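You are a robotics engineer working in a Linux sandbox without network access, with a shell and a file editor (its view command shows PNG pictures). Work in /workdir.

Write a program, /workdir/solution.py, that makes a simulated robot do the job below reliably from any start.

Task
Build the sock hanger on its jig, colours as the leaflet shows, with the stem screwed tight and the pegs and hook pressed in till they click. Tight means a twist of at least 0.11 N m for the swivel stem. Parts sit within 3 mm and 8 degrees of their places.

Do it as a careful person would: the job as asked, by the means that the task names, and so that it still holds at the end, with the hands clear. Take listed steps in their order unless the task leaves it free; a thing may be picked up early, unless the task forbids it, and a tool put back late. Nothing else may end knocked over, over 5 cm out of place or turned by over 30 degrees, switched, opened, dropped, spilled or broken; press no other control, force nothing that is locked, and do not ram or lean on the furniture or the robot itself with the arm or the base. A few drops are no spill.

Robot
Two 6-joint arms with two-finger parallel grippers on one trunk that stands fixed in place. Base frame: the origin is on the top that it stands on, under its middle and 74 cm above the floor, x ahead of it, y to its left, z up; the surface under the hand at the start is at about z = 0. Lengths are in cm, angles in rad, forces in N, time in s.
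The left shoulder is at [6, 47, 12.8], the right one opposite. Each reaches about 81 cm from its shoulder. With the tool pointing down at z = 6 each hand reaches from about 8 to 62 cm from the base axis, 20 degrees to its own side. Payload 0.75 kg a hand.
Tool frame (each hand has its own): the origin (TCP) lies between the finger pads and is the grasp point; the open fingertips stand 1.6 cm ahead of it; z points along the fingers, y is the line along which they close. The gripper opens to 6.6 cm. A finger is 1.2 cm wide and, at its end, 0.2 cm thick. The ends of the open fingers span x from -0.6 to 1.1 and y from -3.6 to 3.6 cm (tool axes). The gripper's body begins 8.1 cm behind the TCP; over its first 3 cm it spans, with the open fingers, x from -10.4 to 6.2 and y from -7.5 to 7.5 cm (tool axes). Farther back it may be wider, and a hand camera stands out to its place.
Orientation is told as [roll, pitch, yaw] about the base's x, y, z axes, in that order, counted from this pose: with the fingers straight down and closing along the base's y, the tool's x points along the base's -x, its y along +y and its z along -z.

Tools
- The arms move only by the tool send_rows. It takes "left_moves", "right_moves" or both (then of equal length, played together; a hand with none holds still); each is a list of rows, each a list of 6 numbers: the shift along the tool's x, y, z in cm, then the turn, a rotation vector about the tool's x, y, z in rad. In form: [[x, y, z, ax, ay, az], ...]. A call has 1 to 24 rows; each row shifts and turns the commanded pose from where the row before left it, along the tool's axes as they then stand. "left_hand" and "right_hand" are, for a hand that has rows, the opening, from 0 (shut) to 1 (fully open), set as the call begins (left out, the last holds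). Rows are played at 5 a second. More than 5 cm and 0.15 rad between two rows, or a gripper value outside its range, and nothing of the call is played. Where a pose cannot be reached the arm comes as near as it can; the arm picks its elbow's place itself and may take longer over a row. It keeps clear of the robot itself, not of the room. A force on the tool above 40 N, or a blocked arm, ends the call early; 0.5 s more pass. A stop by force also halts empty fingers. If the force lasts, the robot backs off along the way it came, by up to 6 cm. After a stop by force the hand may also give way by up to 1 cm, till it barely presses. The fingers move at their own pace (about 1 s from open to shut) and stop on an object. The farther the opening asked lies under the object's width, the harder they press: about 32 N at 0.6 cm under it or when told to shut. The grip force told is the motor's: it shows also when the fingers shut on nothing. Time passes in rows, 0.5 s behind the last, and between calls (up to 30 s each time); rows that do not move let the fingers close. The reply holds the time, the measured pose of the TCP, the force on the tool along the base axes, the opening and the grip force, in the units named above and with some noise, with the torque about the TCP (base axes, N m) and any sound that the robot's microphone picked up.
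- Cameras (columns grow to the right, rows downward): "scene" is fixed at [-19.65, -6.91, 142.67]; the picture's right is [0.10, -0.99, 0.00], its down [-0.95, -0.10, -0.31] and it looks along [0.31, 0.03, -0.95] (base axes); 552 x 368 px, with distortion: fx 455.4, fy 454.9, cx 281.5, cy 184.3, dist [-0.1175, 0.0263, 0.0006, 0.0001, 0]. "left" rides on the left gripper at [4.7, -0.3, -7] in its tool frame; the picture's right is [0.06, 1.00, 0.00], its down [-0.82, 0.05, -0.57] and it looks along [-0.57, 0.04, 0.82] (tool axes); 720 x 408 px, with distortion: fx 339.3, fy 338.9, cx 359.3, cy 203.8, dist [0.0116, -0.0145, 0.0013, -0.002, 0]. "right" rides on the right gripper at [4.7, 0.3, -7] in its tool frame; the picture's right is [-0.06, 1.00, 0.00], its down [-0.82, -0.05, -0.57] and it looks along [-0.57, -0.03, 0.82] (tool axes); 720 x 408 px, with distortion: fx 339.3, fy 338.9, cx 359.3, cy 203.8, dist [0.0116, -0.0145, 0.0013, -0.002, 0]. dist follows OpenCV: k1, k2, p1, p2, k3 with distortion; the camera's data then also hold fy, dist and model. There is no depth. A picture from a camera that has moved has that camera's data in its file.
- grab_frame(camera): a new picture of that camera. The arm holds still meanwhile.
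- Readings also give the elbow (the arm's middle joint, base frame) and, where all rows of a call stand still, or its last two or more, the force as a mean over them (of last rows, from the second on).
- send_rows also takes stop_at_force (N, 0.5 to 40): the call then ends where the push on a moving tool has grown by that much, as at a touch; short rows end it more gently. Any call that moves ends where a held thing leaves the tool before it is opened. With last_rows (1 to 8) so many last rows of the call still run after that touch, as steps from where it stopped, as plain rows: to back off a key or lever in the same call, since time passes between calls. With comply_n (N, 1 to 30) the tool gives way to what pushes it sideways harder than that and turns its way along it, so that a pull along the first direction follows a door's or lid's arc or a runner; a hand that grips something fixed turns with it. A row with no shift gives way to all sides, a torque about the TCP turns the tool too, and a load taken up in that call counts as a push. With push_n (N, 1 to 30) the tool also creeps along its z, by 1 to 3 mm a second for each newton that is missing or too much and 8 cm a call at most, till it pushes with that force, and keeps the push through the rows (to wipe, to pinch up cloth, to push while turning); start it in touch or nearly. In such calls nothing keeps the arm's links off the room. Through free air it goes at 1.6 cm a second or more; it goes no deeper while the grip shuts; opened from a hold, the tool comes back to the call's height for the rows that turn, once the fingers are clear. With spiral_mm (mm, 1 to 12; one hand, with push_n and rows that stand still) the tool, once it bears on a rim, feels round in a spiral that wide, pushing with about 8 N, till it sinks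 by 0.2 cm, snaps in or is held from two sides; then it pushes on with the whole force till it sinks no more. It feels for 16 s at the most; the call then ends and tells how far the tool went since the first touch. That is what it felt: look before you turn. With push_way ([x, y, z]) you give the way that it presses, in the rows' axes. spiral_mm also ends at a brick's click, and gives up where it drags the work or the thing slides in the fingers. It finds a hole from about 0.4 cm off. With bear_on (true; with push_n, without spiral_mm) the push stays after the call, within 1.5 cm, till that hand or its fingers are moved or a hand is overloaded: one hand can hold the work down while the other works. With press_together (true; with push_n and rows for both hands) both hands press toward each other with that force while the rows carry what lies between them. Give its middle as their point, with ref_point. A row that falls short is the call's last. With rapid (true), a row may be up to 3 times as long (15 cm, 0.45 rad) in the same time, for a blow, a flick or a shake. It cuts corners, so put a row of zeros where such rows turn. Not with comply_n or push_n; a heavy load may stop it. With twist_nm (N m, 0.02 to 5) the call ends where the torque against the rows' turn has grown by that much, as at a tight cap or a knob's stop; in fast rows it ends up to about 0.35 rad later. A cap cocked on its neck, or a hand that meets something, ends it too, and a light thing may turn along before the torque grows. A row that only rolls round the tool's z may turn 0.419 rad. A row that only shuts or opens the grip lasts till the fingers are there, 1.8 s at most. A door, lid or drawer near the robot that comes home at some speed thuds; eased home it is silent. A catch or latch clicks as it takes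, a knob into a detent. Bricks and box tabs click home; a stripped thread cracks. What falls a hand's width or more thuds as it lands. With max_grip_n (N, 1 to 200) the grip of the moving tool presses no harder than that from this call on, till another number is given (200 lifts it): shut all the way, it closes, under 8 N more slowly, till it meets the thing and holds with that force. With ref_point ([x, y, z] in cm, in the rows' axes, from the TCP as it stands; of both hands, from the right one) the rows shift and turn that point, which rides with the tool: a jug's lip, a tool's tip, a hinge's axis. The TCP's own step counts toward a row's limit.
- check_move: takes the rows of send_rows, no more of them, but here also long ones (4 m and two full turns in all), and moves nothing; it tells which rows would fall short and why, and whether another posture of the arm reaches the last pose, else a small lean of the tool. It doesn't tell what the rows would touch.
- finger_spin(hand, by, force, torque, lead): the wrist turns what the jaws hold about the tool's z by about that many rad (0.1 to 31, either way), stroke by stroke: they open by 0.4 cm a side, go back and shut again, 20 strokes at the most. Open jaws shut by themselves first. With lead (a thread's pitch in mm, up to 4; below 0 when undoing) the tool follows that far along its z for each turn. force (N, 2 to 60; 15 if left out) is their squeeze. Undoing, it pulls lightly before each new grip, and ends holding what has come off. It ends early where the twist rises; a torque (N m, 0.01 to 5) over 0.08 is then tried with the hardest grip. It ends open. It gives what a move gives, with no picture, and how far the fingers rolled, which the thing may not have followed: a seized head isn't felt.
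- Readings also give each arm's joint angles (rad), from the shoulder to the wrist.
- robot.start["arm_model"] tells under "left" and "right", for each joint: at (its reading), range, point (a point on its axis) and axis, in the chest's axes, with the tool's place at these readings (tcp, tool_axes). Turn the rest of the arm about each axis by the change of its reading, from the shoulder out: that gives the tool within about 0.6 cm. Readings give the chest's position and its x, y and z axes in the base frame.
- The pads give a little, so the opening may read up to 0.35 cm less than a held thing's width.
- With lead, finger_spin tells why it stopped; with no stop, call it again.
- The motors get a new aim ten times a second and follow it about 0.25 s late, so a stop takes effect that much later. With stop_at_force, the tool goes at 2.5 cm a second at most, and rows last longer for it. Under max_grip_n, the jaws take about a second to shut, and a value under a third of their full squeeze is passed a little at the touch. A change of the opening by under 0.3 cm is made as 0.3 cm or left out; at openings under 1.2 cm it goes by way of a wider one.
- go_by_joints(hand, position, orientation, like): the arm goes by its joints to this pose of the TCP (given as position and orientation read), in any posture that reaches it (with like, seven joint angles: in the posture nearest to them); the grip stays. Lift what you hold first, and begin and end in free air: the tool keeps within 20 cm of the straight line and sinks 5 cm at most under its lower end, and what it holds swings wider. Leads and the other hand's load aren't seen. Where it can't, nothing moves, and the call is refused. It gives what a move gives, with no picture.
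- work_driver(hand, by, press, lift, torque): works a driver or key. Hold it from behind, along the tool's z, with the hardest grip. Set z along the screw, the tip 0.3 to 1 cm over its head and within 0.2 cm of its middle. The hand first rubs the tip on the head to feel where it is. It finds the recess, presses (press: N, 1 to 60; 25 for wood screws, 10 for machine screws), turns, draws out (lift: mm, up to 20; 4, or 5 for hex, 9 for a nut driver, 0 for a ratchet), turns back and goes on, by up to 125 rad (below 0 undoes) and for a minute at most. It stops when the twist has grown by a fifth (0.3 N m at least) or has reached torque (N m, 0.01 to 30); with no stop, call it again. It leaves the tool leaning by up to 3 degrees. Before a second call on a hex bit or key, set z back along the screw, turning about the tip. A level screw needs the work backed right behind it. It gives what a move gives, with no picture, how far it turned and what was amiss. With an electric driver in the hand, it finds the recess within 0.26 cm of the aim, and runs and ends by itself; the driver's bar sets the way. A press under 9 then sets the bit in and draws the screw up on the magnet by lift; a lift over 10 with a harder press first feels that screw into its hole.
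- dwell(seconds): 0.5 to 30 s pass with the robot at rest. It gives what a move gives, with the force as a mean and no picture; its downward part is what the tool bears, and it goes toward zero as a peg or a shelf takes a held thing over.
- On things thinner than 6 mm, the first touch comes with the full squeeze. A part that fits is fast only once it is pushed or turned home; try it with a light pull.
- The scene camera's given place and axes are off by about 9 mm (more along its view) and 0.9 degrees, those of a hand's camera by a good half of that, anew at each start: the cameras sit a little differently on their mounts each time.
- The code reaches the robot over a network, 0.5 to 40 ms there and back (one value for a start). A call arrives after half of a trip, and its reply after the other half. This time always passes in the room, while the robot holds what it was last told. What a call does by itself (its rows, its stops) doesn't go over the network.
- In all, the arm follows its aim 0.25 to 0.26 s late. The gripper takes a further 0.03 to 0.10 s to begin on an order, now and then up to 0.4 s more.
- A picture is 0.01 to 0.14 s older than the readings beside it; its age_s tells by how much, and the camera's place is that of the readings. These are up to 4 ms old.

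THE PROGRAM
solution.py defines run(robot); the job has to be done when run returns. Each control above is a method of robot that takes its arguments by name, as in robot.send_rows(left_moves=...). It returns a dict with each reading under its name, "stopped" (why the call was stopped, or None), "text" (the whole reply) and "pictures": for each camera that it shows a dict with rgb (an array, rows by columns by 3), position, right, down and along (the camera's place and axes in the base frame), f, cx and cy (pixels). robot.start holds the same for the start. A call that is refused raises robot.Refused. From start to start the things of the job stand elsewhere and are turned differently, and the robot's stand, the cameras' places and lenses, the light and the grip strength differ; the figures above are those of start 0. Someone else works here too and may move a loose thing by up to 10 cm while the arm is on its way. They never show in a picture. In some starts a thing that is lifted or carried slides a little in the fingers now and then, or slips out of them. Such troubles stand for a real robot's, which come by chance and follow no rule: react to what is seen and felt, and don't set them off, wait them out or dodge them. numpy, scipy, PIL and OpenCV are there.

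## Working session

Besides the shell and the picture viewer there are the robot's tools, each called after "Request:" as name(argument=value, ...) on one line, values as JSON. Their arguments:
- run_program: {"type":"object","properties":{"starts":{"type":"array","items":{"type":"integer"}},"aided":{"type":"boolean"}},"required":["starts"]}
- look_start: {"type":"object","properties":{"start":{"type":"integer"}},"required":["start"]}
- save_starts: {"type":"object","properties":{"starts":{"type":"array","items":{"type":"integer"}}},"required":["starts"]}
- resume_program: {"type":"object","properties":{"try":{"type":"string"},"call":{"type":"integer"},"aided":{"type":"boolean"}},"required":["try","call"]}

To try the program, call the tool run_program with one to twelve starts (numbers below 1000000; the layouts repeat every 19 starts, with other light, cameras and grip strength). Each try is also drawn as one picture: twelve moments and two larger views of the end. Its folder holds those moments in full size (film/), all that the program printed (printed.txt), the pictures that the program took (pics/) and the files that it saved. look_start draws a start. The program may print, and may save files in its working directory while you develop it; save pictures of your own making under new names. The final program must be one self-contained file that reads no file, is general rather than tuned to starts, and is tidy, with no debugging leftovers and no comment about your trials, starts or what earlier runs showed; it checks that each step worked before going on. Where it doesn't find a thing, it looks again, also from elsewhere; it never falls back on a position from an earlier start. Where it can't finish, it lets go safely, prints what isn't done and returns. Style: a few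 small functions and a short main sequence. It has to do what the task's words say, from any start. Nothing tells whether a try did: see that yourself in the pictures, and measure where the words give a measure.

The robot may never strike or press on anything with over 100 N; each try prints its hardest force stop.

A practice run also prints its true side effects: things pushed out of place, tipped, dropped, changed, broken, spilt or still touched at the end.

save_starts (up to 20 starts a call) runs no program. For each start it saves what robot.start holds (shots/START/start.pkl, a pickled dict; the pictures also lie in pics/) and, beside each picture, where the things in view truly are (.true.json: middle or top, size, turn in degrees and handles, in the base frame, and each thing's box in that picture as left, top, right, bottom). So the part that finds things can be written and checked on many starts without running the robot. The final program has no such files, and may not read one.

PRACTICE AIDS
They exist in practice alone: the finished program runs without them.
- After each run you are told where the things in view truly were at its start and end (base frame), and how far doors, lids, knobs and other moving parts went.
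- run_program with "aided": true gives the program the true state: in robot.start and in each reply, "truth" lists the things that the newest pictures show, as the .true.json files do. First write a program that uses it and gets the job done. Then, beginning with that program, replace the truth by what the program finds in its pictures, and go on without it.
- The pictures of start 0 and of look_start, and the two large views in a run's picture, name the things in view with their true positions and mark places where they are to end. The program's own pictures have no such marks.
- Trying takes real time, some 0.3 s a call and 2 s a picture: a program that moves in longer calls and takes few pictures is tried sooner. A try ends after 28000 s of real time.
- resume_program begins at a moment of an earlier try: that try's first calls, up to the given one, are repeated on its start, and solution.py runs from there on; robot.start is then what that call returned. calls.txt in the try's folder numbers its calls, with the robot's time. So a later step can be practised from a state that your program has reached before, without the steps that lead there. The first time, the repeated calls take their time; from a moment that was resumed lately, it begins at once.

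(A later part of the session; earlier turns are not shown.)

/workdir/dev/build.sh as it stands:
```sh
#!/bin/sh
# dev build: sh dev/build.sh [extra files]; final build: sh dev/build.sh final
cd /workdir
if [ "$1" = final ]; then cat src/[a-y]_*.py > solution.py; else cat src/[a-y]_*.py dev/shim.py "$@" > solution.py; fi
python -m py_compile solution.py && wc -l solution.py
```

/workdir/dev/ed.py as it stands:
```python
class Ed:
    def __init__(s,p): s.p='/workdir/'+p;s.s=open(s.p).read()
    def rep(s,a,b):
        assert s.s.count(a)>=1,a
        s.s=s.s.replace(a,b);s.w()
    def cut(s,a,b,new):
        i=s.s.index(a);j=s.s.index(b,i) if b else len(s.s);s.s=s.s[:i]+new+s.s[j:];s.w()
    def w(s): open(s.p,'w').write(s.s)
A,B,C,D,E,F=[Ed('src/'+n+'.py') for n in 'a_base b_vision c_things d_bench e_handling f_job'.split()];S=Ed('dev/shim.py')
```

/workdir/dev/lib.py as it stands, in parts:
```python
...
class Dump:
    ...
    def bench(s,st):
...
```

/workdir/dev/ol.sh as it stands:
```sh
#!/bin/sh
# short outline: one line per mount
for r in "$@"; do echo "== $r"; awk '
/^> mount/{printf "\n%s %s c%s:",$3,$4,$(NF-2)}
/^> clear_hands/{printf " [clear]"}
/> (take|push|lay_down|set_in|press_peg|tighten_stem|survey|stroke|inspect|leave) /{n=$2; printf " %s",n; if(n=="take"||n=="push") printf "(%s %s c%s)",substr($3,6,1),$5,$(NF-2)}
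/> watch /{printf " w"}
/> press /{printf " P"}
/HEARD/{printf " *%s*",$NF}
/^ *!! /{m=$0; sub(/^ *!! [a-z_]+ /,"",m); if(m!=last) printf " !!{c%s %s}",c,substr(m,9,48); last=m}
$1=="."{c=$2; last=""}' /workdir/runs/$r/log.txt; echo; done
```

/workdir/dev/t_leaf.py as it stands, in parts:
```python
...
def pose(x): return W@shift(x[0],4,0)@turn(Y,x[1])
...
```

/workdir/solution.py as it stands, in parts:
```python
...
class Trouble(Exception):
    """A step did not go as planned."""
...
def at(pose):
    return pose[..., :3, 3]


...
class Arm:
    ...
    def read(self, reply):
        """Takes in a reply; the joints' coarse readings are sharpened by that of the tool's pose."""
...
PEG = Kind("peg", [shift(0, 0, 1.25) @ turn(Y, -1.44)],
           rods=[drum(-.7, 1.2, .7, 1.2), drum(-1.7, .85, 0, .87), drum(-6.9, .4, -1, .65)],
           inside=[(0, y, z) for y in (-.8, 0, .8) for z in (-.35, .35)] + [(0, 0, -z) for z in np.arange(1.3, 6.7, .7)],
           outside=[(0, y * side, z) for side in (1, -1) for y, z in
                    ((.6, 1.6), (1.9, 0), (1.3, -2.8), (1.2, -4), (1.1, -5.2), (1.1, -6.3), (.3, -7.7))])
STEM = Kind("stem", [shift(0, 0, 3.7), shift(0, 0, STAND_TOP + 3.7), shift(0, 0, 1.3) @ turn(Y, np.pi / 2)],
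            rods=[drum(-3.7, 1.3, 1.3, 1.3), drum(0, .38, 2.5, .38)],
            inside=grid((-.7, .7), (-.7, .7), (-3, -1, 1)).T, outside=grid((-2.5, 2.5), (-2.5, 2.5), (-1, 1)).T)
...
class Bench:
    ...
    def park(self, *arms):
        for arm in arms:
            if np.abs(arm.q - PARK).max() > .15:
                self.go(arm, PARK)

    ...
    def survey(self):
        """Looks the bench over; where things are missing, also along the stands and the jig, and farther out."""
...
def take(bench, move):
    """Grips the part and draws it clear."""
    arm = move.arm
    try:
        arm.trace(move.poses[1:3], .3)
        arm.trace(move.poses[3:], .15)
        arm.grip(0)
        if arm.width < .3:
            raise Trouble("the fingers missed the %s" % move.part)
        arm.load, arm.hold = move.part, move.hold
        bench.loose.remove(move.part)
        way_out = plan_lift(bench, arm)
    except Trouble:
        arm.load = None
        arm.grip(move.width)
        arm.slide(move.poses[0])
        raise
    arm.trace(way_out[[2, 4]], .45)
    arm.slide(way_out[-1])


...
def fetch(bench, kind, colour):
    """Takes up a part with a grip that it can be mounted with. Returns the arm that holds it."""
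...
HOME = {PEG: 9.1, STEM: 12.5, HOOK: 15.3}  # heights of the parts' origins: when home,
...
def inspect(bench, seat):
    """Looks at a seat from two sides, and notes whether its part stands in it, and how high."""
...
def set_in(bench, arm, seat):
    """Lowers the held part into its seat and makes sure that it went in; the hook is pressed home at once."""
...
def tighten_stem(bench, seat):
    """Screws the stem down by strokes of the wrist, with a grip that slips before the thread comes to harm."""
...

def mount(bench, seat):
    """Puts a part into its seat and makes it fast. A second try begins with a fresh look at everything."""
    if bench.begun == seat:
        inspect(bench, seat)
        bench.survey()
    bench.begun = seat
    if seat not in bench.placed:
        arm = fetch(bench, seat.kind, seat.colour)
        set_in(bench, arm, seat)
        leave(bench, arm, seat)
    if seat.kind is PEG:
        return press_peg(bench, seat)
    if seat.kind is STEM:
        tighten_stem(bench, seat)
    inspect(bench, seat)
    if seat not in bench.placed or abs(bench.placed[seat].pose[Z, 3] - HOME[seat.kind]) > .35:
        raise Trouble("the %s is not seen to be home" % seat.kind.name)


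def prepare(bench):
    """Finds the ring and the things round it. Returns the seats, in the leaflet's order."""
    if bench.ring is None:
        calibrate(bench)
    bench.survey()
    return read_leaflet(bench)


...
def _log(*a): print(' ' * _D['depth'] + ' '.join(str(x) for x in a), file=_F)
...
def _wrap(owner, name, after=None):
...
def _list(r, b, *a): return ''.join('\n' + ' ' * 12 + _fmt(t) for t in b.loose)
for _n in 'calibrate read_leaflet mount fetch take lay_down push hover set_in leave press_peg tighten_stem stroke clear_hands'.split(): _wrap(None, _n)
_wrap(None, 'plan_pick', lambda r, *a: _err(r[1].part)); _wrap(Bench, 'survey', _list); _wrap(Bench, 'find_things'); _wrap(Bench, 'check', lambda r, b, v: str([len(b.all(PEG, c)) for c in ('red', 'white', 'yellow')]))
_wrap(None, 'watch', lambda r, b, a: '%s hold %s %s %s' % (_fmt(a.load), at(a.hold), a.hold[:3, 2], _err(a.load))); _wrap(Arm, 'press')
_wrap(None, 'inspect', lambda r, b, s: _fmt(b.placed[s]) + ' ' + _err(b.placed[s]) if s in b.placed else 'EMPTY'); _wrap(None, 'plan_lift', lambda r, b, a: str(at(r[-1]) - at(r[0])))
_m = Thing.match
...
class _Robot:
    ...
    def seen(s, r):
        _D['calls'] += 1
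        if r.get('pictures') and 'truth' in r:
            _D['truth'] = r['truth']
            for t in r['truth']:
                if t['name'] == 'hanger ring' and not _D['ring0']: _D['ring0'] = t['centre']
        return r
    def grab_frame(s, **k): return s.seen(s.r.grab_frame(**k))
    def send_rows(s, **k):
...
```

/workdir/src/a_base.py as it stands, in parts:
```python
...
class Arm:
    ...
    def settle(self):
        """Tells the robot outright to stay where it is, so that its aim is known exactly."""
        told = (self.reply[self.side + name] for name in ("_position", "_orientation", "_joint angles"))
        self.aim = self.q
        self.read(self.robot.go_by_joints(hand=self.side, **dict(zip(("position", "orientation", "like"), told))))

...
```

```bash
cd /workdir && cat > /tmp/e1.py <<'EOF'
exec(open('/workdir/dev/ed.py').read())
F.cut("def mount(bench, seat):","def prepare",'''def make_fast(bench, seat):
    """Screws the stem tight, or presses a peg or the hook in unless it has clicked already."""
    if seat.kind is STEM:
        tighten_stem(bench, seat)
        inspect(bench, seat)
        if seat not in bench.placed or abs(bench.placed[seat].pose[Z, 3] - HOME[STEM]) > .35:
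            raise Trouble("the stem is not seen to be home")
        return
    if not any(arm.clicked for arm in bench.arms):
        (press_peg if seat.kind is PEG else press_hook)(bench, seat)
    if not any(arm.clicked for arm in bench.arms):
        raise Trouble("the %s did not click" % bench.placed[seat])
    bench.placed[seat].pose[Z, 3] = HOME[seat.kind]


def mount(bench, seat):
    """Puts a part into its seat and makes it fast. A second try begins with a fresh look at everything."""
    if bench.begun == seat:
        inspect(bench, seat)
        bench.survey()
    bench.begun = seat
    if seat not in bench.placed:
        for arm in bench.arms:
            arm.clicked = False
        set_in(bench, fetch(bench, seat.kind, seat.colour), seat)
    make_fast(bench, seat)


''')
F.rep('''        arm.load = None
    bench.park(*bench.arms)
''','''        arm.load = None
    for arm in bench.arms:
        bench.park(arm)
        arm.settle()
''')
S.rep("'calibrate read_leaflet mount fetch take lay_down push hover set_in leave press_peg tighten_stem stroke clear_hands'","'calibrate read_leaflet mount fetch take lay_down push come_near set_in leave press_peg press_hook tighten_stem stroke clear_hands'")
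S.rep("_wrap(None, 'watch', lambda r, b, a: ","_wrap(None, 'watch', lambda r, b, a, v: ")
S.rep("lambda r, b, a: str(at(r[-1]) - at(r[0])))","lambda r, b, a: str(at(r.poses[-1]) - at(r.poses[0])) if r else 'NONE')")
S.rep("    def grab_frame(s, **k)","    def go_by_joints(s, **k):\n        r = s.seen(s.r.go_by_joints(**k)); _log(' .', _D['calls'], 'go_by_joints'); return r\n    def grab_frame(s, **k)")
EOF
python /tmp/e1.py; sh dev/build.sh; python -m pyflakes solution.py 2>/dev/null | head; cat dev/lib.py
```

```text
1465 solution.py
import glob,pickle,time,sys,json
src=''.join(open(f).read() for f in sorted(glob.glob('/workdir/src/[a-y]_*.py')))
open('/workdir/tmp/full.py','w').write(src)
exec(compile(src,'/workdir/tmp/full.py','exec'))
np.set_printoptions(linewidth=200,suppress=True,precision=2)
class Rb: pass
def stub(s=0):
    r=Rb();r.start=pickle.load(open(f'/workdir/shots/{s}/start.pkl','rb'));return r
def tile(ims,cols,name='a'):
    ims=list(ims)
    while len(ims)%cols: ims.append(ims[0]*0)
    cv2.imwrite(f'/workdir/tmp/{name}.png',np.vstack([np.hstack(ims[k:k+cols]) for k in range(0,len(ims),cols)]))
def load(run,name='views.pkl',remask=True):
    d=pickle.load(open(sorted(glob.glob(f'/workdir/runs/{run}/{name}'))[-1],'rb'));r=stub(0);arms={}
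    for side,a in d['arms'].items():
        arms[side]=Arm(r,side);arms[side].__dict__.update(a)
    V=[]
    for x in d['views']:
        v=View.__new__(View);v.__dict__.update(x);v.arm=A=arms[x['arm']];V.append(v);A.q=v.q
        if remask:
            v.clear=np.pad(np.ones(np.subtract(v.size[::-1], 6), np.uint8), 3)
            for p in A.fingers(): v.hide(p)
    return V,arms,d
def truth(s):
    T={}
    for f in glob.glob(f'/workdir/shots/{s%19}/pics/*.true.json'):
        for t in json.load(open(f))['things']: T[(t['name'],tuple(t['centre']))]=t
    return list(T.values())
PAL=dict(blue=(255,120,0),red=(0,0,255),yellow=(0,255,255),white=(255,255,255),wood=(30,90,130),black=(160,0,160))
def draw(v,things,scale=1):
    im=v.rgb[...,::-1].copy();im=cv2.resize(im,None,fx=scale,fy=scale,interpolation=cv2.INTER_AREA if scale<1 else cv2.INTER_CUBIC)
    for t in things:
        for p in t.kind.pieces: cv2.polylines(im,[(((hull(v.project(carry(t.pose,p)))+.5)*scale-.5).clip(-3000,3000)*8).astype(np.int32)],True,(255,0,255),1,cv2.LINE_AA,3)
    return im
def scatter(x,y,g=None,title='',size=(300,250)):
    im=np.full((size[1],size[0],3),255,np.uint8);a,b=np.abs(x).max()*1.05+1e-9,np.abs(y).max()*1.05+1e-9
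    cv2.line(im,(0,size[1]//2),(size[0],size[1]//2),(200,)*3);cv2.line(im,(size[0]//2,0),(size[0]//2,size[1]),(200,)*3);cv2.rectangle(im,(0,0),(size[0]-1,size[1]-1),(0,0,0))
    C=np.random.default_rng(0).integers(0,220,(500,3))
    for k,(u,v) in enumerate(zip(x,y)): cv2.circle(im,(int((u/a+1)/2*size[0]),int((1-v/b)/2*size[1])),2,C[0 if g is None else int(g[k])].tolist(),-1)
    cv2.putText(im,'%s x%.3g y%.3g'%(title,a,b),(3,12),0,.42,(0,0,0));return im
KINDS={k.name:k for k in (PEG,STEM,HOOK,STAND,LEAFLET)}
class Dump:
    def __init__(s,run):
        s.d=d=pickle.load(open(glob.glob(f'/workdir/runs/{run}/dump.pkl')[0],'rb'));s.b=s.bench(d['state']);s.W=d['W'];s.ev=d['events']
    def bench(s,st):
        if isinstance(st,int): st=s.ev[st]['state']
        b=Bench(stub(0));T=lambda x:Thing(KINDS[x[0]],x[1],x[2].copy())
        b.ring=st['ring'];b.loose=[T(x) for x in st['loose']];b.unseen=UNSEEN if st['unseen'] else []
        b.placed={Seat(KINDS[x[2]],x[3],x[0],x[1]):T(x[2:]) for x in st['placed']}
        if b.ring is not None: b.fixed.append(Thing(JIG,None,b.ring))
        for a in b.arms:
            a.__dict__.update(st['arms'][a.side]);a.load=a.load and T(a.load)
        return b
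    def view(s,n):
        x=s.d['views'][n];v=View.__new__(View);v.__dict__.update(x);v.rgb=cv2.imdecode(x['rgb'],1);v.arm=s.b.arms[x['arm']=='right'];v.maps={};v.n=n;v.uncover();return v
    def true(s,v,name):
        return [carry(s.W,np.array([t['centre']]))[0] for t in v.truth if t['name'].endswith(name)]
def crop(v,p,im,size=(300,300),scale=1):
    c=v.project(np.array([p]))[0];M=np.array([[scale,0,size[0]/2-scale*c[0]],[0,scale,size[1]/2-scale*c[1]]]);return cv2.warpAffine(im,M,size,flags=cv2.INTER_CUBIC)
```

Request:
run_program(starts=[5,10,2,6], aided=true)

```text
start 5: the program ran to its end; ended at 2981 s after 1787 calls; force stops 0; side effects: none; picture: runs/032_start5/film.png
truly, at the start (base frame, cm): hanging peg middle [27.1, 33.8, 0.9], turned -122.0 degrees; hanging peg middle [28.1, -40.9, 0.9], turned -28.0 degrees; hanging peg middle [22.1, 13.0, 0.8], turned 90.0 degrees; hanging peg middle [21.7, -41.3, 0.8], turned 70.0 degrees; hanging peg middle [44.2, -21.9, 0.8], turned -164.0 degrees; hanging peg middle [20.5, 30.8, 0.8], turned 47.0 degrees; hanging peg middle [15.3, -30.8, 0.8], turned 129.0 degrees; hanging peg middle [19.8, 35.9, 0.8], turned 29.0 degrees; hanging peg middle [16.9, 14.2, 0.8], turned 89.0 degrees; hanging peg middle [17.6, -22.8, 0.8], turned 138.0 degrees; hanging peg middle [51.1, 24.8, 0.8], turned 172.0 degrees; hanging peg middle [48.5, -36.0, 0.8], turned 70.0 degrees; swivel stem middle [41.4, 23.2, 10.5], turned -102.0 degrees; swivel hook middle [42.8, -32.0, 12.1], turned -90.0 degrees; hanger ring middle [36.0, -5.0, 8.9], turned -90.0 degrees; peg stand middle [34.5, -32.0, 4.3], turned -90.0 degrees
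truly, at the end (base frame, cm): hanging peg middle [36.1, -16.5, 6.1], turned 92.0 degrees; hanging peg middle [36.0, 6.3, 6.1], turned -177.0 degrees; hanging peg middle [47.6, -5.0, 6.1], turned 84.0 degrees; hanging peg middle [24.5, -5.0, 6.1], turned -82.0 degrees; hanging peg middle [27.9, 3.1, 6.0], turned -53.0 degrees; hanging peg middle [44.1, 3.0, 6.1], turned 169.0 degrees; hanging peg middle [27.9, -13.1, 6.0], turned -100.0 degrees; hanging peg middle [44.2, -13.0, 6.0], turned 161.0 degrees; hanging peg middle [40.4, -0.8, 6.1], turned 76.0 degrees; hanging peg middle [31.8, -0.8, 6.0], turned -164.0 degrees; hanging peg middle [31.8, -9.2, 6.1], turned 144.0 degrees; hanging peg middle [40.3, -9.2, 6.0], turned 161.0 degrees; swivel stem middle [41.4, 23.1, 10.5], turned -102.0 degrees; swivel hook middle [42.8, -32.0, 12.1], turned -90.0 degrees; peg stand middle [34.5, -32.0, 4.3], turned -90.0 degrees; peg stand middle [33.3, 24.9, 4.3], turned -102.0 degrees
Trouble: stopped in row 3 (right hand): the held thing left the tool; the commanded pose is now the measured one
Trouble: the white peg does not go into its seat
Trouble: the part cannot be reached
Trouble: the white peg does not go into its seat
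Trouble: the yellow peg does not go into its seat
Trouble: the yellow peg does not go into its seat
Trouble: the yellow peg does not go into its seat
Trouble: the left arm did not follow
Trouble: the part cannot be reached
Trouble: the part cannot be reached
Trouble: the part cannot be reached
Trouble: the part cannot be reached
Trouble: the part cannot be reached
Not done (given up after 5 tries): black stem, blue hook
calls 1787 pics 469 real 2704 cpu 172

start 10: the program ran to its end; ended at 2238 s after 1394 calls; force stops 0; side effects: none; picture: runs/032_start10/film.png
truly, at the start (base frame, cm): hanging peg middle [17.6, 36.4, 0.8], turned -159.0 degrees; hanging peg middle [10.6, -32.5, 0.8], turned 169.0 degrees; hanging peg middle [50.7, 18.2, 0.8], turned -34.0 degrees; hanging peg middle [48.8, -26.8, 0.8], turned 56.0 degrees; hanging peg middle [43.5, -31.8, 0.9], turned 24.0 degrees; hanging peg middle [49.5, 15.5, 0.8], turned 126.0 degrees; hanging peg middle [12.5, -22.8, 0.8], turned -166.0 degrees; hanging peg middle [10.5, 27.5, 0.8], turned 151.0 degrees; hanging peg middle [26.3, 18.1, 1.0], turned 132.0 degrees; hanging peg middle [11.8, -27.9, 0.8], turned -105.0 degrees; hanging peg middle [32.5, 39.0, 0.8], turned -164.0 degrees; hanging peg middle [38.0, -38.0, 0.9], turned -72.0 degrees; swivel stem middle [42.9, 23.4, 10.5], turned -95.0 degrees; swivel hook middle [37.8, -27.0, 12.1], turned -90.0 degrees; hanger ring middle [31.0, 0.0, 8.9], turned -90.0 degrees; peg stand middle [29.5, -27.0, 4.3], turned -90.0 degrees
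truly, at the end (base frame, cm): hanging peg middle [42.6, 0.1, 6.1], turned 152.0 degrees; hanging peg middle [19.5, 0.0, 6.0], turned -150.0 degrees; hanging peg middle [31.0, -11.6, 6.0], turned 146.0 degrees; hanging peg middle [31.1, 11.5, 6.0], turned -164.0 degrees; hanging peg middle [22.9, -8.1, 6.0], turned -169.0 degrees; hanging peg middle [39.2, -8.1, 6.1], turned 146.0 degrees; hanging peg middle [22.9, 8.0, 6.1], turned -62.0 degrees; hanging peg middle [39.2, 8.1, 6.0], turned 174.0 degrees; hanging peg middle [35.3, -4.3, 6.0], turned 81.0 degrees; hanging peg middle [26.8, -4.3, 6.0], turned -69.0 degrees; hanging peg middle [35.3, 4.1, 6.0], turned 171.0 degrees; hanging peg middle [26.8, 4.2, 6.0], turned -61.0 degrees; swivel stem middle [11.0, 20.6, 1.3], turned 84.0 degrees; swivel hook middle [37.8, -27.0, 12.1], turned -90.0 degrees; peg stand middle [29.5, -27.0, 4.3], turned -90.0 degrees; peg stand middle [34.6, 24.1, 4.3], turned -95.0 degrees
Trouble: the fingers missed the white peg
Trouble: no free way for the right arm
Trouble: something is in the way of the left hand
Trouble: the part was not found
Trouble: the part was not found
Trouble: the part was not found
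Trouble: the part cannot be reached
Trouble: the part cannot be reached
Trouble: the part cannot be reached
Trouble: the black stem cannot be brought to its seat as it is held
Not done (given up after 5 tries): black stem, blue hook
calls 1394 pics 373 real 1975 cpu 151

start 2: the program ran to its end; ended at 2890 s after 1727 calls; force stops 0; side effects: none; picture: runs/032_start2/film.png
truly, at the start (base frame, cm): hanging peg middle [19.1, 30.2, 0.8], turned -51.0 degrees; hanging peg middle [50.0, -12.6, 0.8], turned 113.0 degrees; hanging peg middle [39.7, 21.1, 0.8], turned -151.0 degrees; hanging peg middle [51.0, -2.9, 0.8], turned -136.0 degrees; hanging peg middle [17.8, -5.3, 0.8], turned 95.0 degrees; hanging peg middle [37.9, 43.5, 0.8], turned 118.0 degrees; hanging peg middle [20.3, -25.2, 0.8], turned 96.0 degrees; hanging peg middle [21.4, 43.5, 0.8], turned 102.0 degrees; hanging peg middle [18.2, 36.6, 0.8], turned -56.0 degrees; hanging peg middle [31.8, -13.4, 1.0], turned -56.0 degrees; hanging peg middle [50.8, 36.4, 0.8], turned -143.0 degrees; hanging peg middle [40.5, -12.0, 0.9], turned -39.0 degrees; swivel hook middle [42.8, -22.0, 12.1], turned -90.0 degrees; hanger ring middle [36.0, 5.0, 8.9], turned -90.0 degrees; peg stand middle [34.5, -22.0, 4.3], turned -90.0 degrees; peg stand middle [34.5, 32.0, 4.3], turned -90.0 degrees
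truly, at the end (base frame, cm): hanging peg middle [36.0, 16.5, 6.0], turned 81.0 degrees; hanging peg middle [47.5, 4.9, 6.1], turned -167.0 degrees; hanging peg middle [24.5, 4.9, 6.1], turned 170.0 degrees; hanging peg middle [36.0, -6.4, 6.0], turned 170.0 degrees; hanging peg middle [44.2, 13.1, 6.1], turned -152.0 degrees; hanging peg middle [27.9, -3.2, 6.0], turned 170.0 degrees; hanging peg middle [27.9, 13.1, 6.0], turned -143.0 degrees; hanging peg middle [44.2, -2.9, 6.0], turned 170.0 degrees; hanging peg middle [40.3, 0.8, 6.0], turned 100.0 degrees; hanging peg middle [31.8, 9.3, 6.1], turned -74.0 degrees; hanging peg middle [40.2, 9.3, 6.0], turned -159.0 degrees; hanging peg middle [31.8, 0.9, 6.0], turned 9.0 degrees; swivel stem middle [15.7, 12.2, 1.3], turned -174.0 degrees; swivel hook middle [42.8, -22.0, 12.1], turned -90.0 degrees; peg stand middle [34.3, 32.1, 4.3], turned -90.0 degrees; peg stand middle [34.5, -22.0, 4.3], turned -90.0 degrees
Trouble: the white peg does not go into its seat
Trouble: the part cannot be reached
Trouble: no free way for the left arm
Trouble: something is in the way of the left hand
Trouble: the yellow peg cannot be brought to its seat as it is held
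Trouble: the yellow peg does not go into its seat
Trouble: the yellow peg does not go into its seat
Trouble: the part cannot be reached
Trouble: the black stem does not go into its seat
Trouble: the part cannot be reached
Trouble: the part cannot be reached
Trouble: the part cannot be reached
Not done (given up after 5 tries): black stem, blue hook
calls 1727 pics 424 real 2556 cpu 152

start 6: the program ran to its end; ended at 1772 s after 1045 calls; force stops 0; side effects: none; picture: runs/032_start6/film.png
truly, at the start (base frame, cm): hanging peg middle [31.4, 31.9, 1.0], turned -11.0 degrees; hanging peg middle [39.7, -17.2, 0.9], turned 138.0 degrees; hanging peg middle [21.7, 40.5, 0.8], turned 151.0 degrees; hanging peg middle [14.8, -32.9, 0.8], turned -45.0 degrees; hanging peg middle [34.9, -16.1, 0.8], turned -137.0 degrees; hanging peg middle [18.6, 14.3, 0.8], turned -126.0 degrees; hanging peg middle [13.3, -19.8, 0.8], turned 49.0 degrees; hanging peg middle [20.7, 12.9, 0.8], turned 57.0 degrees; hanging peg middle [15.9, 30.3, 0.8], turned -106.0 degrees; hanging peg middle [21.2, -18.5, 1.0], turned -80.0 degrees; hanging peg middle [39.3, 35.3, 0.8], turned 3.0 degrees; hanging peg middle [47.2, -20.9, 0.8], turned 76.0 degrees; swivel stem middle [41.1, 25.3, 10.5], turned -81.0 degrees; swivel hook middle [39.3, -23.9, 12.1], turned -79.0 degrees; hanger ring middle [31.0, 0.0, 8.9], turned -90.0 degrees; peg stand middle [31.1, -25.5, 4.3], turned -79.0 degrees
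truly, at the end (base frame, cm): hanging peg middle [30.9, 11.5, 6.0], turned -171.0 degrees; hanging peg middle [31.0, -11.4, 6.0], turned 118.0 degrees; hanging peg middle [42.4, 0.0, 6.0], turned 86.0 degrees; hanging peg middle [19.5, 0.1, 6.0], turned -81.0 degrees; hanging peg middle [39.1, -8.1, 6.0], turned -81.0 degrees; hanging peg middle [22.8, 8.2, 6.0], turned 40.0 degrees; hanging peg middle [39.1, 8.2, 6.1], turned -99.0 degrees; hanging peg middle [22.9, -8.1, 6.0], turned -116.0 degrees; hanging peg middle [26.8, -4.1, 6.1], turned 154.0 degrees; hanging peg middle [35.2, 4.3, 6.0], turned -74.0 degrees; hanging peg middle [26.8, 4.3, 6.0], turned 79.0 degrees; hanging peg middle [35.2, -4.2, 6.0], turned 168.0 degrees; swivel stem middle [41.2, 25.3, 10.5], turned -81.0 degrees; swivel hook middle [39.3, -23.9, 12.1], turned -79.0 degrees; peg stand middle [31.1, -25.5, 4.3], turned -79.0 degrees; peg stand middle [33.0, 24.0, 4.3], turned -81.0 degrees
Trouble: the white peg does not go into its seat
Trouble: the part cannot be reached
Trouble: the part cannot be reached
Trouble: the part cannot be reached
Trouble: the part cannot be reached
Trouble: the part cannot be reached
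Not done (given up after 5 tries): black stem, blue hook
calls 1045 pics 238 real 1637 cpu 97
```

```bash
cd /workdir; sh dev/ol.sh 032_start5 032_start10 032_start2 032_start6 | cut -c1-900
```

```text
== 032_start5
 survey
red peg(4.2,4.2) c99: take(l 0.80 c103) set_in w w leave press_peg P *snap*
red peg(-4.2,4.2) c139: take(r 0.76 c142) set_in w w leave press_peg P *snap*
red peg(-4.2,-4.2) c175: take(l 0.80 c179) lay_down take(l 0.80 c199) set_in w w leave press_peg P *snap*
red peg(4.2,-4.2) c230: take(r 0.61 c234) !!{c245 'stopped in row 3 (right hand): the held thing l} [clear]
red peg(4.2,-4.2) c249: inspect survey take(r 0.69 c364) lay_down take(r 0.80 c381) set_in w w leave press_peg P *snap*
white peg(11.5,0.0) c416: take(l 0.79 c420) set_in w w w w leave press_peg P *snap*
white peg(0.0,11.5) c465: take(r 0.80 c468) lay_down take(r 0.80 c485) set_in w w w w w w w w !!{c547 'the white peg does not go into its seat')} [clear] lay_down
white peg(0.0,11.5) c558: inspect survey take(r 0.80 c610) set_in w w leave press_peg P *snap*
white peg(-11.5,0.0) c649: take(r 0.69 c653) lay_down take(r 0.80 c671) set_in w w leave press_peg P *snap*
white peg(-0.0,-11.5) c703: !!{c703 'the part cannot be reached')} [clear]
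white peg(-0.0,-11.5) c707: inspect survey push(l 0.80 c761) take(l 0.80 c781) set_in w w w w w w !!{c824 'the white peg does not go into its seat')} [clear] lay_down
white peg(-0.0,-11.5) c837: inspect survey take(l 0.80 c889) set_in w w leave press_peg P *snap*
yellow peg(8.1,8.1) c922: take(l 0.80 c926) set_in w w w w w w w w !!{c985 'the yellow peg does not go into its seat')} [clear] lay_down
yellow peg(8.1,8.1) c996: inspect survey take(l 0.80 c1049) set_in w w w w w w w w !!{c1108 'the yellow peg does not go into its seat')} [clear] lay_down
yellow peg(8.1,8.1) c1120: inspect survey take(l 0.80 c1173) set_in w w w w w w w w !!{c1230 'the yellow peg does not go into its seat')} [clear] lay_down
yellow peg(8.1,8.1) c1242: inspect survey take(l 0.80 c1295) set_in w w leave !!{c1322 'the left arm did not follow')} [clear] lay_down
yellow peg(8.1,8.1) c1337: inspect survey take(l 0.80 c1390) set_in w w leave press_peg P *snap*
yellow peg(-8.1,8.1) c1423: take(r 0.80 c1427) set_in w w leave press_peg P *snap*
yellow peg(-8.1,-8.1) c1457: take(r 0.74 c1462) lay_down take(r 0.80 c1480) set_in w w leave press_peg P *snap*
yellow peg(8.1,-8.1) c1512: push(l 0.33 c1516) push(l 0.16 c1530) take(l 0.75 c1544) set_in w w leave press_peg P *snap*
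black stem(0.0,0.0) c1580: !!{c1580 'the part cannot be reached')} [clear]
black stem(0.0,0.0) c1583: inspect survey !!{c1632 'the part cannot be reached')} [clear]
black stem(0.0,0.0) c1634: inspect survey !!{c1683 'the part cannot be reached')} [clear]
black stem(0.0,0.0) c1685: inspect survey !!{c1734 'the part cannot be reached')} [clear]
black stem(0.0,0.0) c1736: inspect survey !!{c1785 'the part cannot be reached')} [clear]
== 032_start10
 survey
red peg(4.2,4.2) c100: take(l 0.80 c104) set_in w w leave press_peg P *snap*
red peg(-4.2,4.2) c135: take(r 0.75 c139) lay_down take(r 0.80 c157) set_in w w leave press_peg P *snap*
red peg(-4.2,-4.2) c188: take(r 0.80 c193) lay_down take(r 0.80 c209) set_in w w leave press_peg P *snap*
red peg(4.2,-4.2) c243: take(l 0.49 c248) lay_down take(l 0.80 c266) set_in w w leave press_peg P *snap*
white peg(11.5,0.0) c306: take(l 0.80 c310) set_in w w leave press_peg P *snap*
white peg(0.0,11.5) c350: take(r 0.80 c358) !!{c366 'the fingers missed the white peg')} [clear]
white peg(0.0,11.5) c370: inspect survey take(r 0.80 c492) lay_down take(r 0.80 c510) set_in w w leave press_peg P *snap*
white peg(-11.5,0.0) c548: !!{c554 'no free way for the right arm')} [clear]
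white peg(-11.5,0.0) c558: inspect survey take(r 0.32 c610) set_in w w leave press_peg P *snap*
white peg(-0.0,-11.5) c642: take(l 0.54 c647) lay_down take(l 0.80 c670) set_in w w leave press_peg P *snap*
yellow peg(8.1,8.1) c710: take(l 0.80 c714) set_in w w leave press_peg P *snap*
yellow peg(-8.1,8.1) c742: take(l 0.80 c745) !!{c751 'something is in the way of the left hand')} [clear]
yellow peg(-8.1,8.1) c754: inspect survey take(r 0.80 c806) lay_down take(r 0.80 c822) set_in w w leave press_peg P *snap*
yellow peg(-8.1,-8.1) c859: take(r 0.70 c870) lay_down take(r 0.80 c891) set_in w w leave press_peg P *snap*
yellow peg(8.1,-8.1) c920: !!{c920 'the part was not found')} [clear]
yellow peg(8.1,-8.1) c923: inspect survey take(l 0.80 c975) lay_down !!{c994 'the part was not found')} [clear]
yellow peg(8.1,-8.1) c998: inspect survey take(l 0.80 c1117) set_in w w leave press_peg P *snap*
black stem(0.0,0.0) c1154: !!{c1154 'the part was not found')} [clear]
black stem(0.0,0.0) c1157: inspect survey !!{c1206 'the part cannot be reached')} [clear]
black stem(0.0,0.0) c1208: inspect survey !!{c1257 'the part cannot be reached')} [clear]
black stem(0.0,0.0) c1259: inspect survey !!{c1308 'the part cannot be reached')} [clear]
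black stem(0.0,0.0) c1310: inspect survey take(l 0.80 c1362) set_in w !!{c1381 'the black stem cannot be brought to its seat as} [clear] lay_down
== 032_start2
 survey
red peg(4.2,4.2) c100: take(l 0.80 c104) set_in w w leave press_peg P *snap*
red peg(-4.2,4.2) c140: take(r 0.80 c144) lay_down take(r 0.80 c162) set_in w w leave press_peg P *snap*
red peg(-4.2,-4.2) c196: take(r 0.70 c200) lay_down take(r 0.80 c217) set_in w w leave press_peg P *snap*
red peg(4.2,-4.2) c249: take(l 0.80 c252) lay_down take(l 0.80 c270) set_in w w leave press_peg P *snap*
white peg(11.5,0.0) c305: take(r 0.80 c309) set_in w w leave press_peg P *snap*
white peg(0.0,11.5) c345: take(l 0.77 c348) lay_down take(l 0.80 c365) set_in w w w w w w w w !!{c420 'the white peg does not go into its seat')} [clear] lay_down
white peg(0.0,11.5) c432: inspect survey take(l 0.80 c485) set_in w w leave press_peg P *snap*
white peg(-11.5,0.0) c519: take(l 0.69 c522) lay_down take(l 0.80 c541) set_in w w w w leave press_peg P *snap*
white peg(-0.0,-11.5) c591: take(r 0.80 c595) lay_down !!{c609 'the part cannot be reached')} [clear]
white peg(-0.0,-11.5) c613: inspect survey take(r 0.80 c665) set_in w w leave press_peg P *snap*
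yellow peg(8.1,8.1) c698: take(r 0.80 c701) set_in w w leave press_peg P *snap*
yellow peg(-8.1,8.1) c740: take(r 0.33 c744) set_in !!{c754 'no free way for the left arm')} [clear] lay_down
yellow peg(-8.1,8.1) c763: inspect survey take(r 0.80 c815) set_in w w leave press_peg P *snap*
yellow peg(-8.1,-8.1) c846: take(l 0.80 c849) !!{c858 'something is in the way of the left hand')} [clear]
yellow peg(-8.1,-8.1) c861: inspect survey take(l 0.80 c913) lay_down take(l 0.80 c937) set_in w w leave press_peg P *snap*
yellow peg(8.1,-8.1) c977: take(l 0.67 c981) lay_down take(l 0.80 c999) set_in w w !!{c1027 'the yellow peg cannot be brought to its seat as} [clear] lay_down
yellow peg(8.1,-8.1) c1040: inspect survey take(l 0.80 c1093) set_in w w w w w w w w !!{c1161 'the yellow peg does not go into its seat')} [clear] lay_down
yellow peg(8.1,-8.1) c1174: inspect survey take(l 0.80 c1227) set_in w w w w w w w w !!{c1299 'the yellow peg does not go into its seat')} [clear] lay_down
yellow peg(8.1,-8.1) c1313: inspect survey take(l 0.80 c1408) set_in w w leave press_peg P *snap*
black stem(0.0,0.0) c1442: !!{c1442 'the part cannot be reached')} [clear]
black stem(0.0,0.0) c1445: inspect survey take(l 0.80 c1497) set_in w w w w w w w w !!{c1562 'the black stem does not go into its seat')} [clear] lay_down
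black stem(0.0,0.0) c1574: inspect survey !!{c1623 'the part cannot be reached')} [clear]
black stem(0.0,0.0) c1625: inspect survey !!{c1674 'the part cannot be reached')} [clear]
black stem(0.0,0.0) c1676: inspect survey !!{c1725 'the part cannot be reached')} [clear]
== 032_start6
 survey
red peg(4.2,4.2) c100: take(r 0.79 c103) set_in w w leave press_peg P *snap*
red peg(-4.2,4.2) c140: take(l 0.59 c145) set_in w w leave press_peg P *snap*
red peg(-4.2,-4.2) c186: take(l 0.80 c190) set_in w w leave press_peg P *snap*
red peg(4.2,-4.2) c221: take(r 0.74 c224) lay_down take(r 0.80 c241) set_in w w leave press_peg P *snap*
white peg(11.5,0.0) c275: take(l 0.80 c279) set_in w w leave press_peg P *snap*
white peg(0.0,11.5) c313: take(l 0.80 c318) set_in w w w w w w w w !!{c375 'the white peg does not go into its seat')} [clear] lay_down
white peg(0.0,11.5) c386: inspect survey take(l 0.80 c438) set_in w w w w w w leave press_peg P *snap*
white peg(-11.5,0.0) c492: take(r 0.80 c496) set_in w w leave press_peg P *snap*
white peg(-0.0,-11.5) c529: take(r 0.63 c534) set_in w w w w w w leave press_peg P *snap*
yellow peg(8.1,8.1) c590: take(r 0.80 c594) set_in w w leave press_peg P *snap*
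yellow peg(-8.1,8.1) c629: take(l 0.50 c632) lay_down take(l 0.80 c648) set_in w w leave press_peg P *snap*
yellow peg(-8.1,-8.1) c680: take(l 0.47 c687) lay_down take(l 0.80 c703) set_in w w leave press_peg P *snap*
yellow peg(8.1,-8.1) c737: push(r 0.80 c740) push(r 0.47 c760) take(r 0.77 c783) lay_down take(r 0.80 c800) set_in w w leave press_peg P *snap*
black stem(0.0,0.0) c837: !!{c837 'the part cannot be reached')} [clear]
black stem(0.0,0.0) c841: inspect survey !!{c890 'the part cannot be reached')} [clear]
black stem(0.0,0.0) c892: inspect survey !!{c941 'the part cannot be reached')} [clear]
black stem(0.0,0.0) c943: inspect survey !!{c992 'the part cannot be reached')} [clear]
black stem(0.0,0.0) c994: inspect survey !!{c1043 'the part cannot be reached')} [clear]
```

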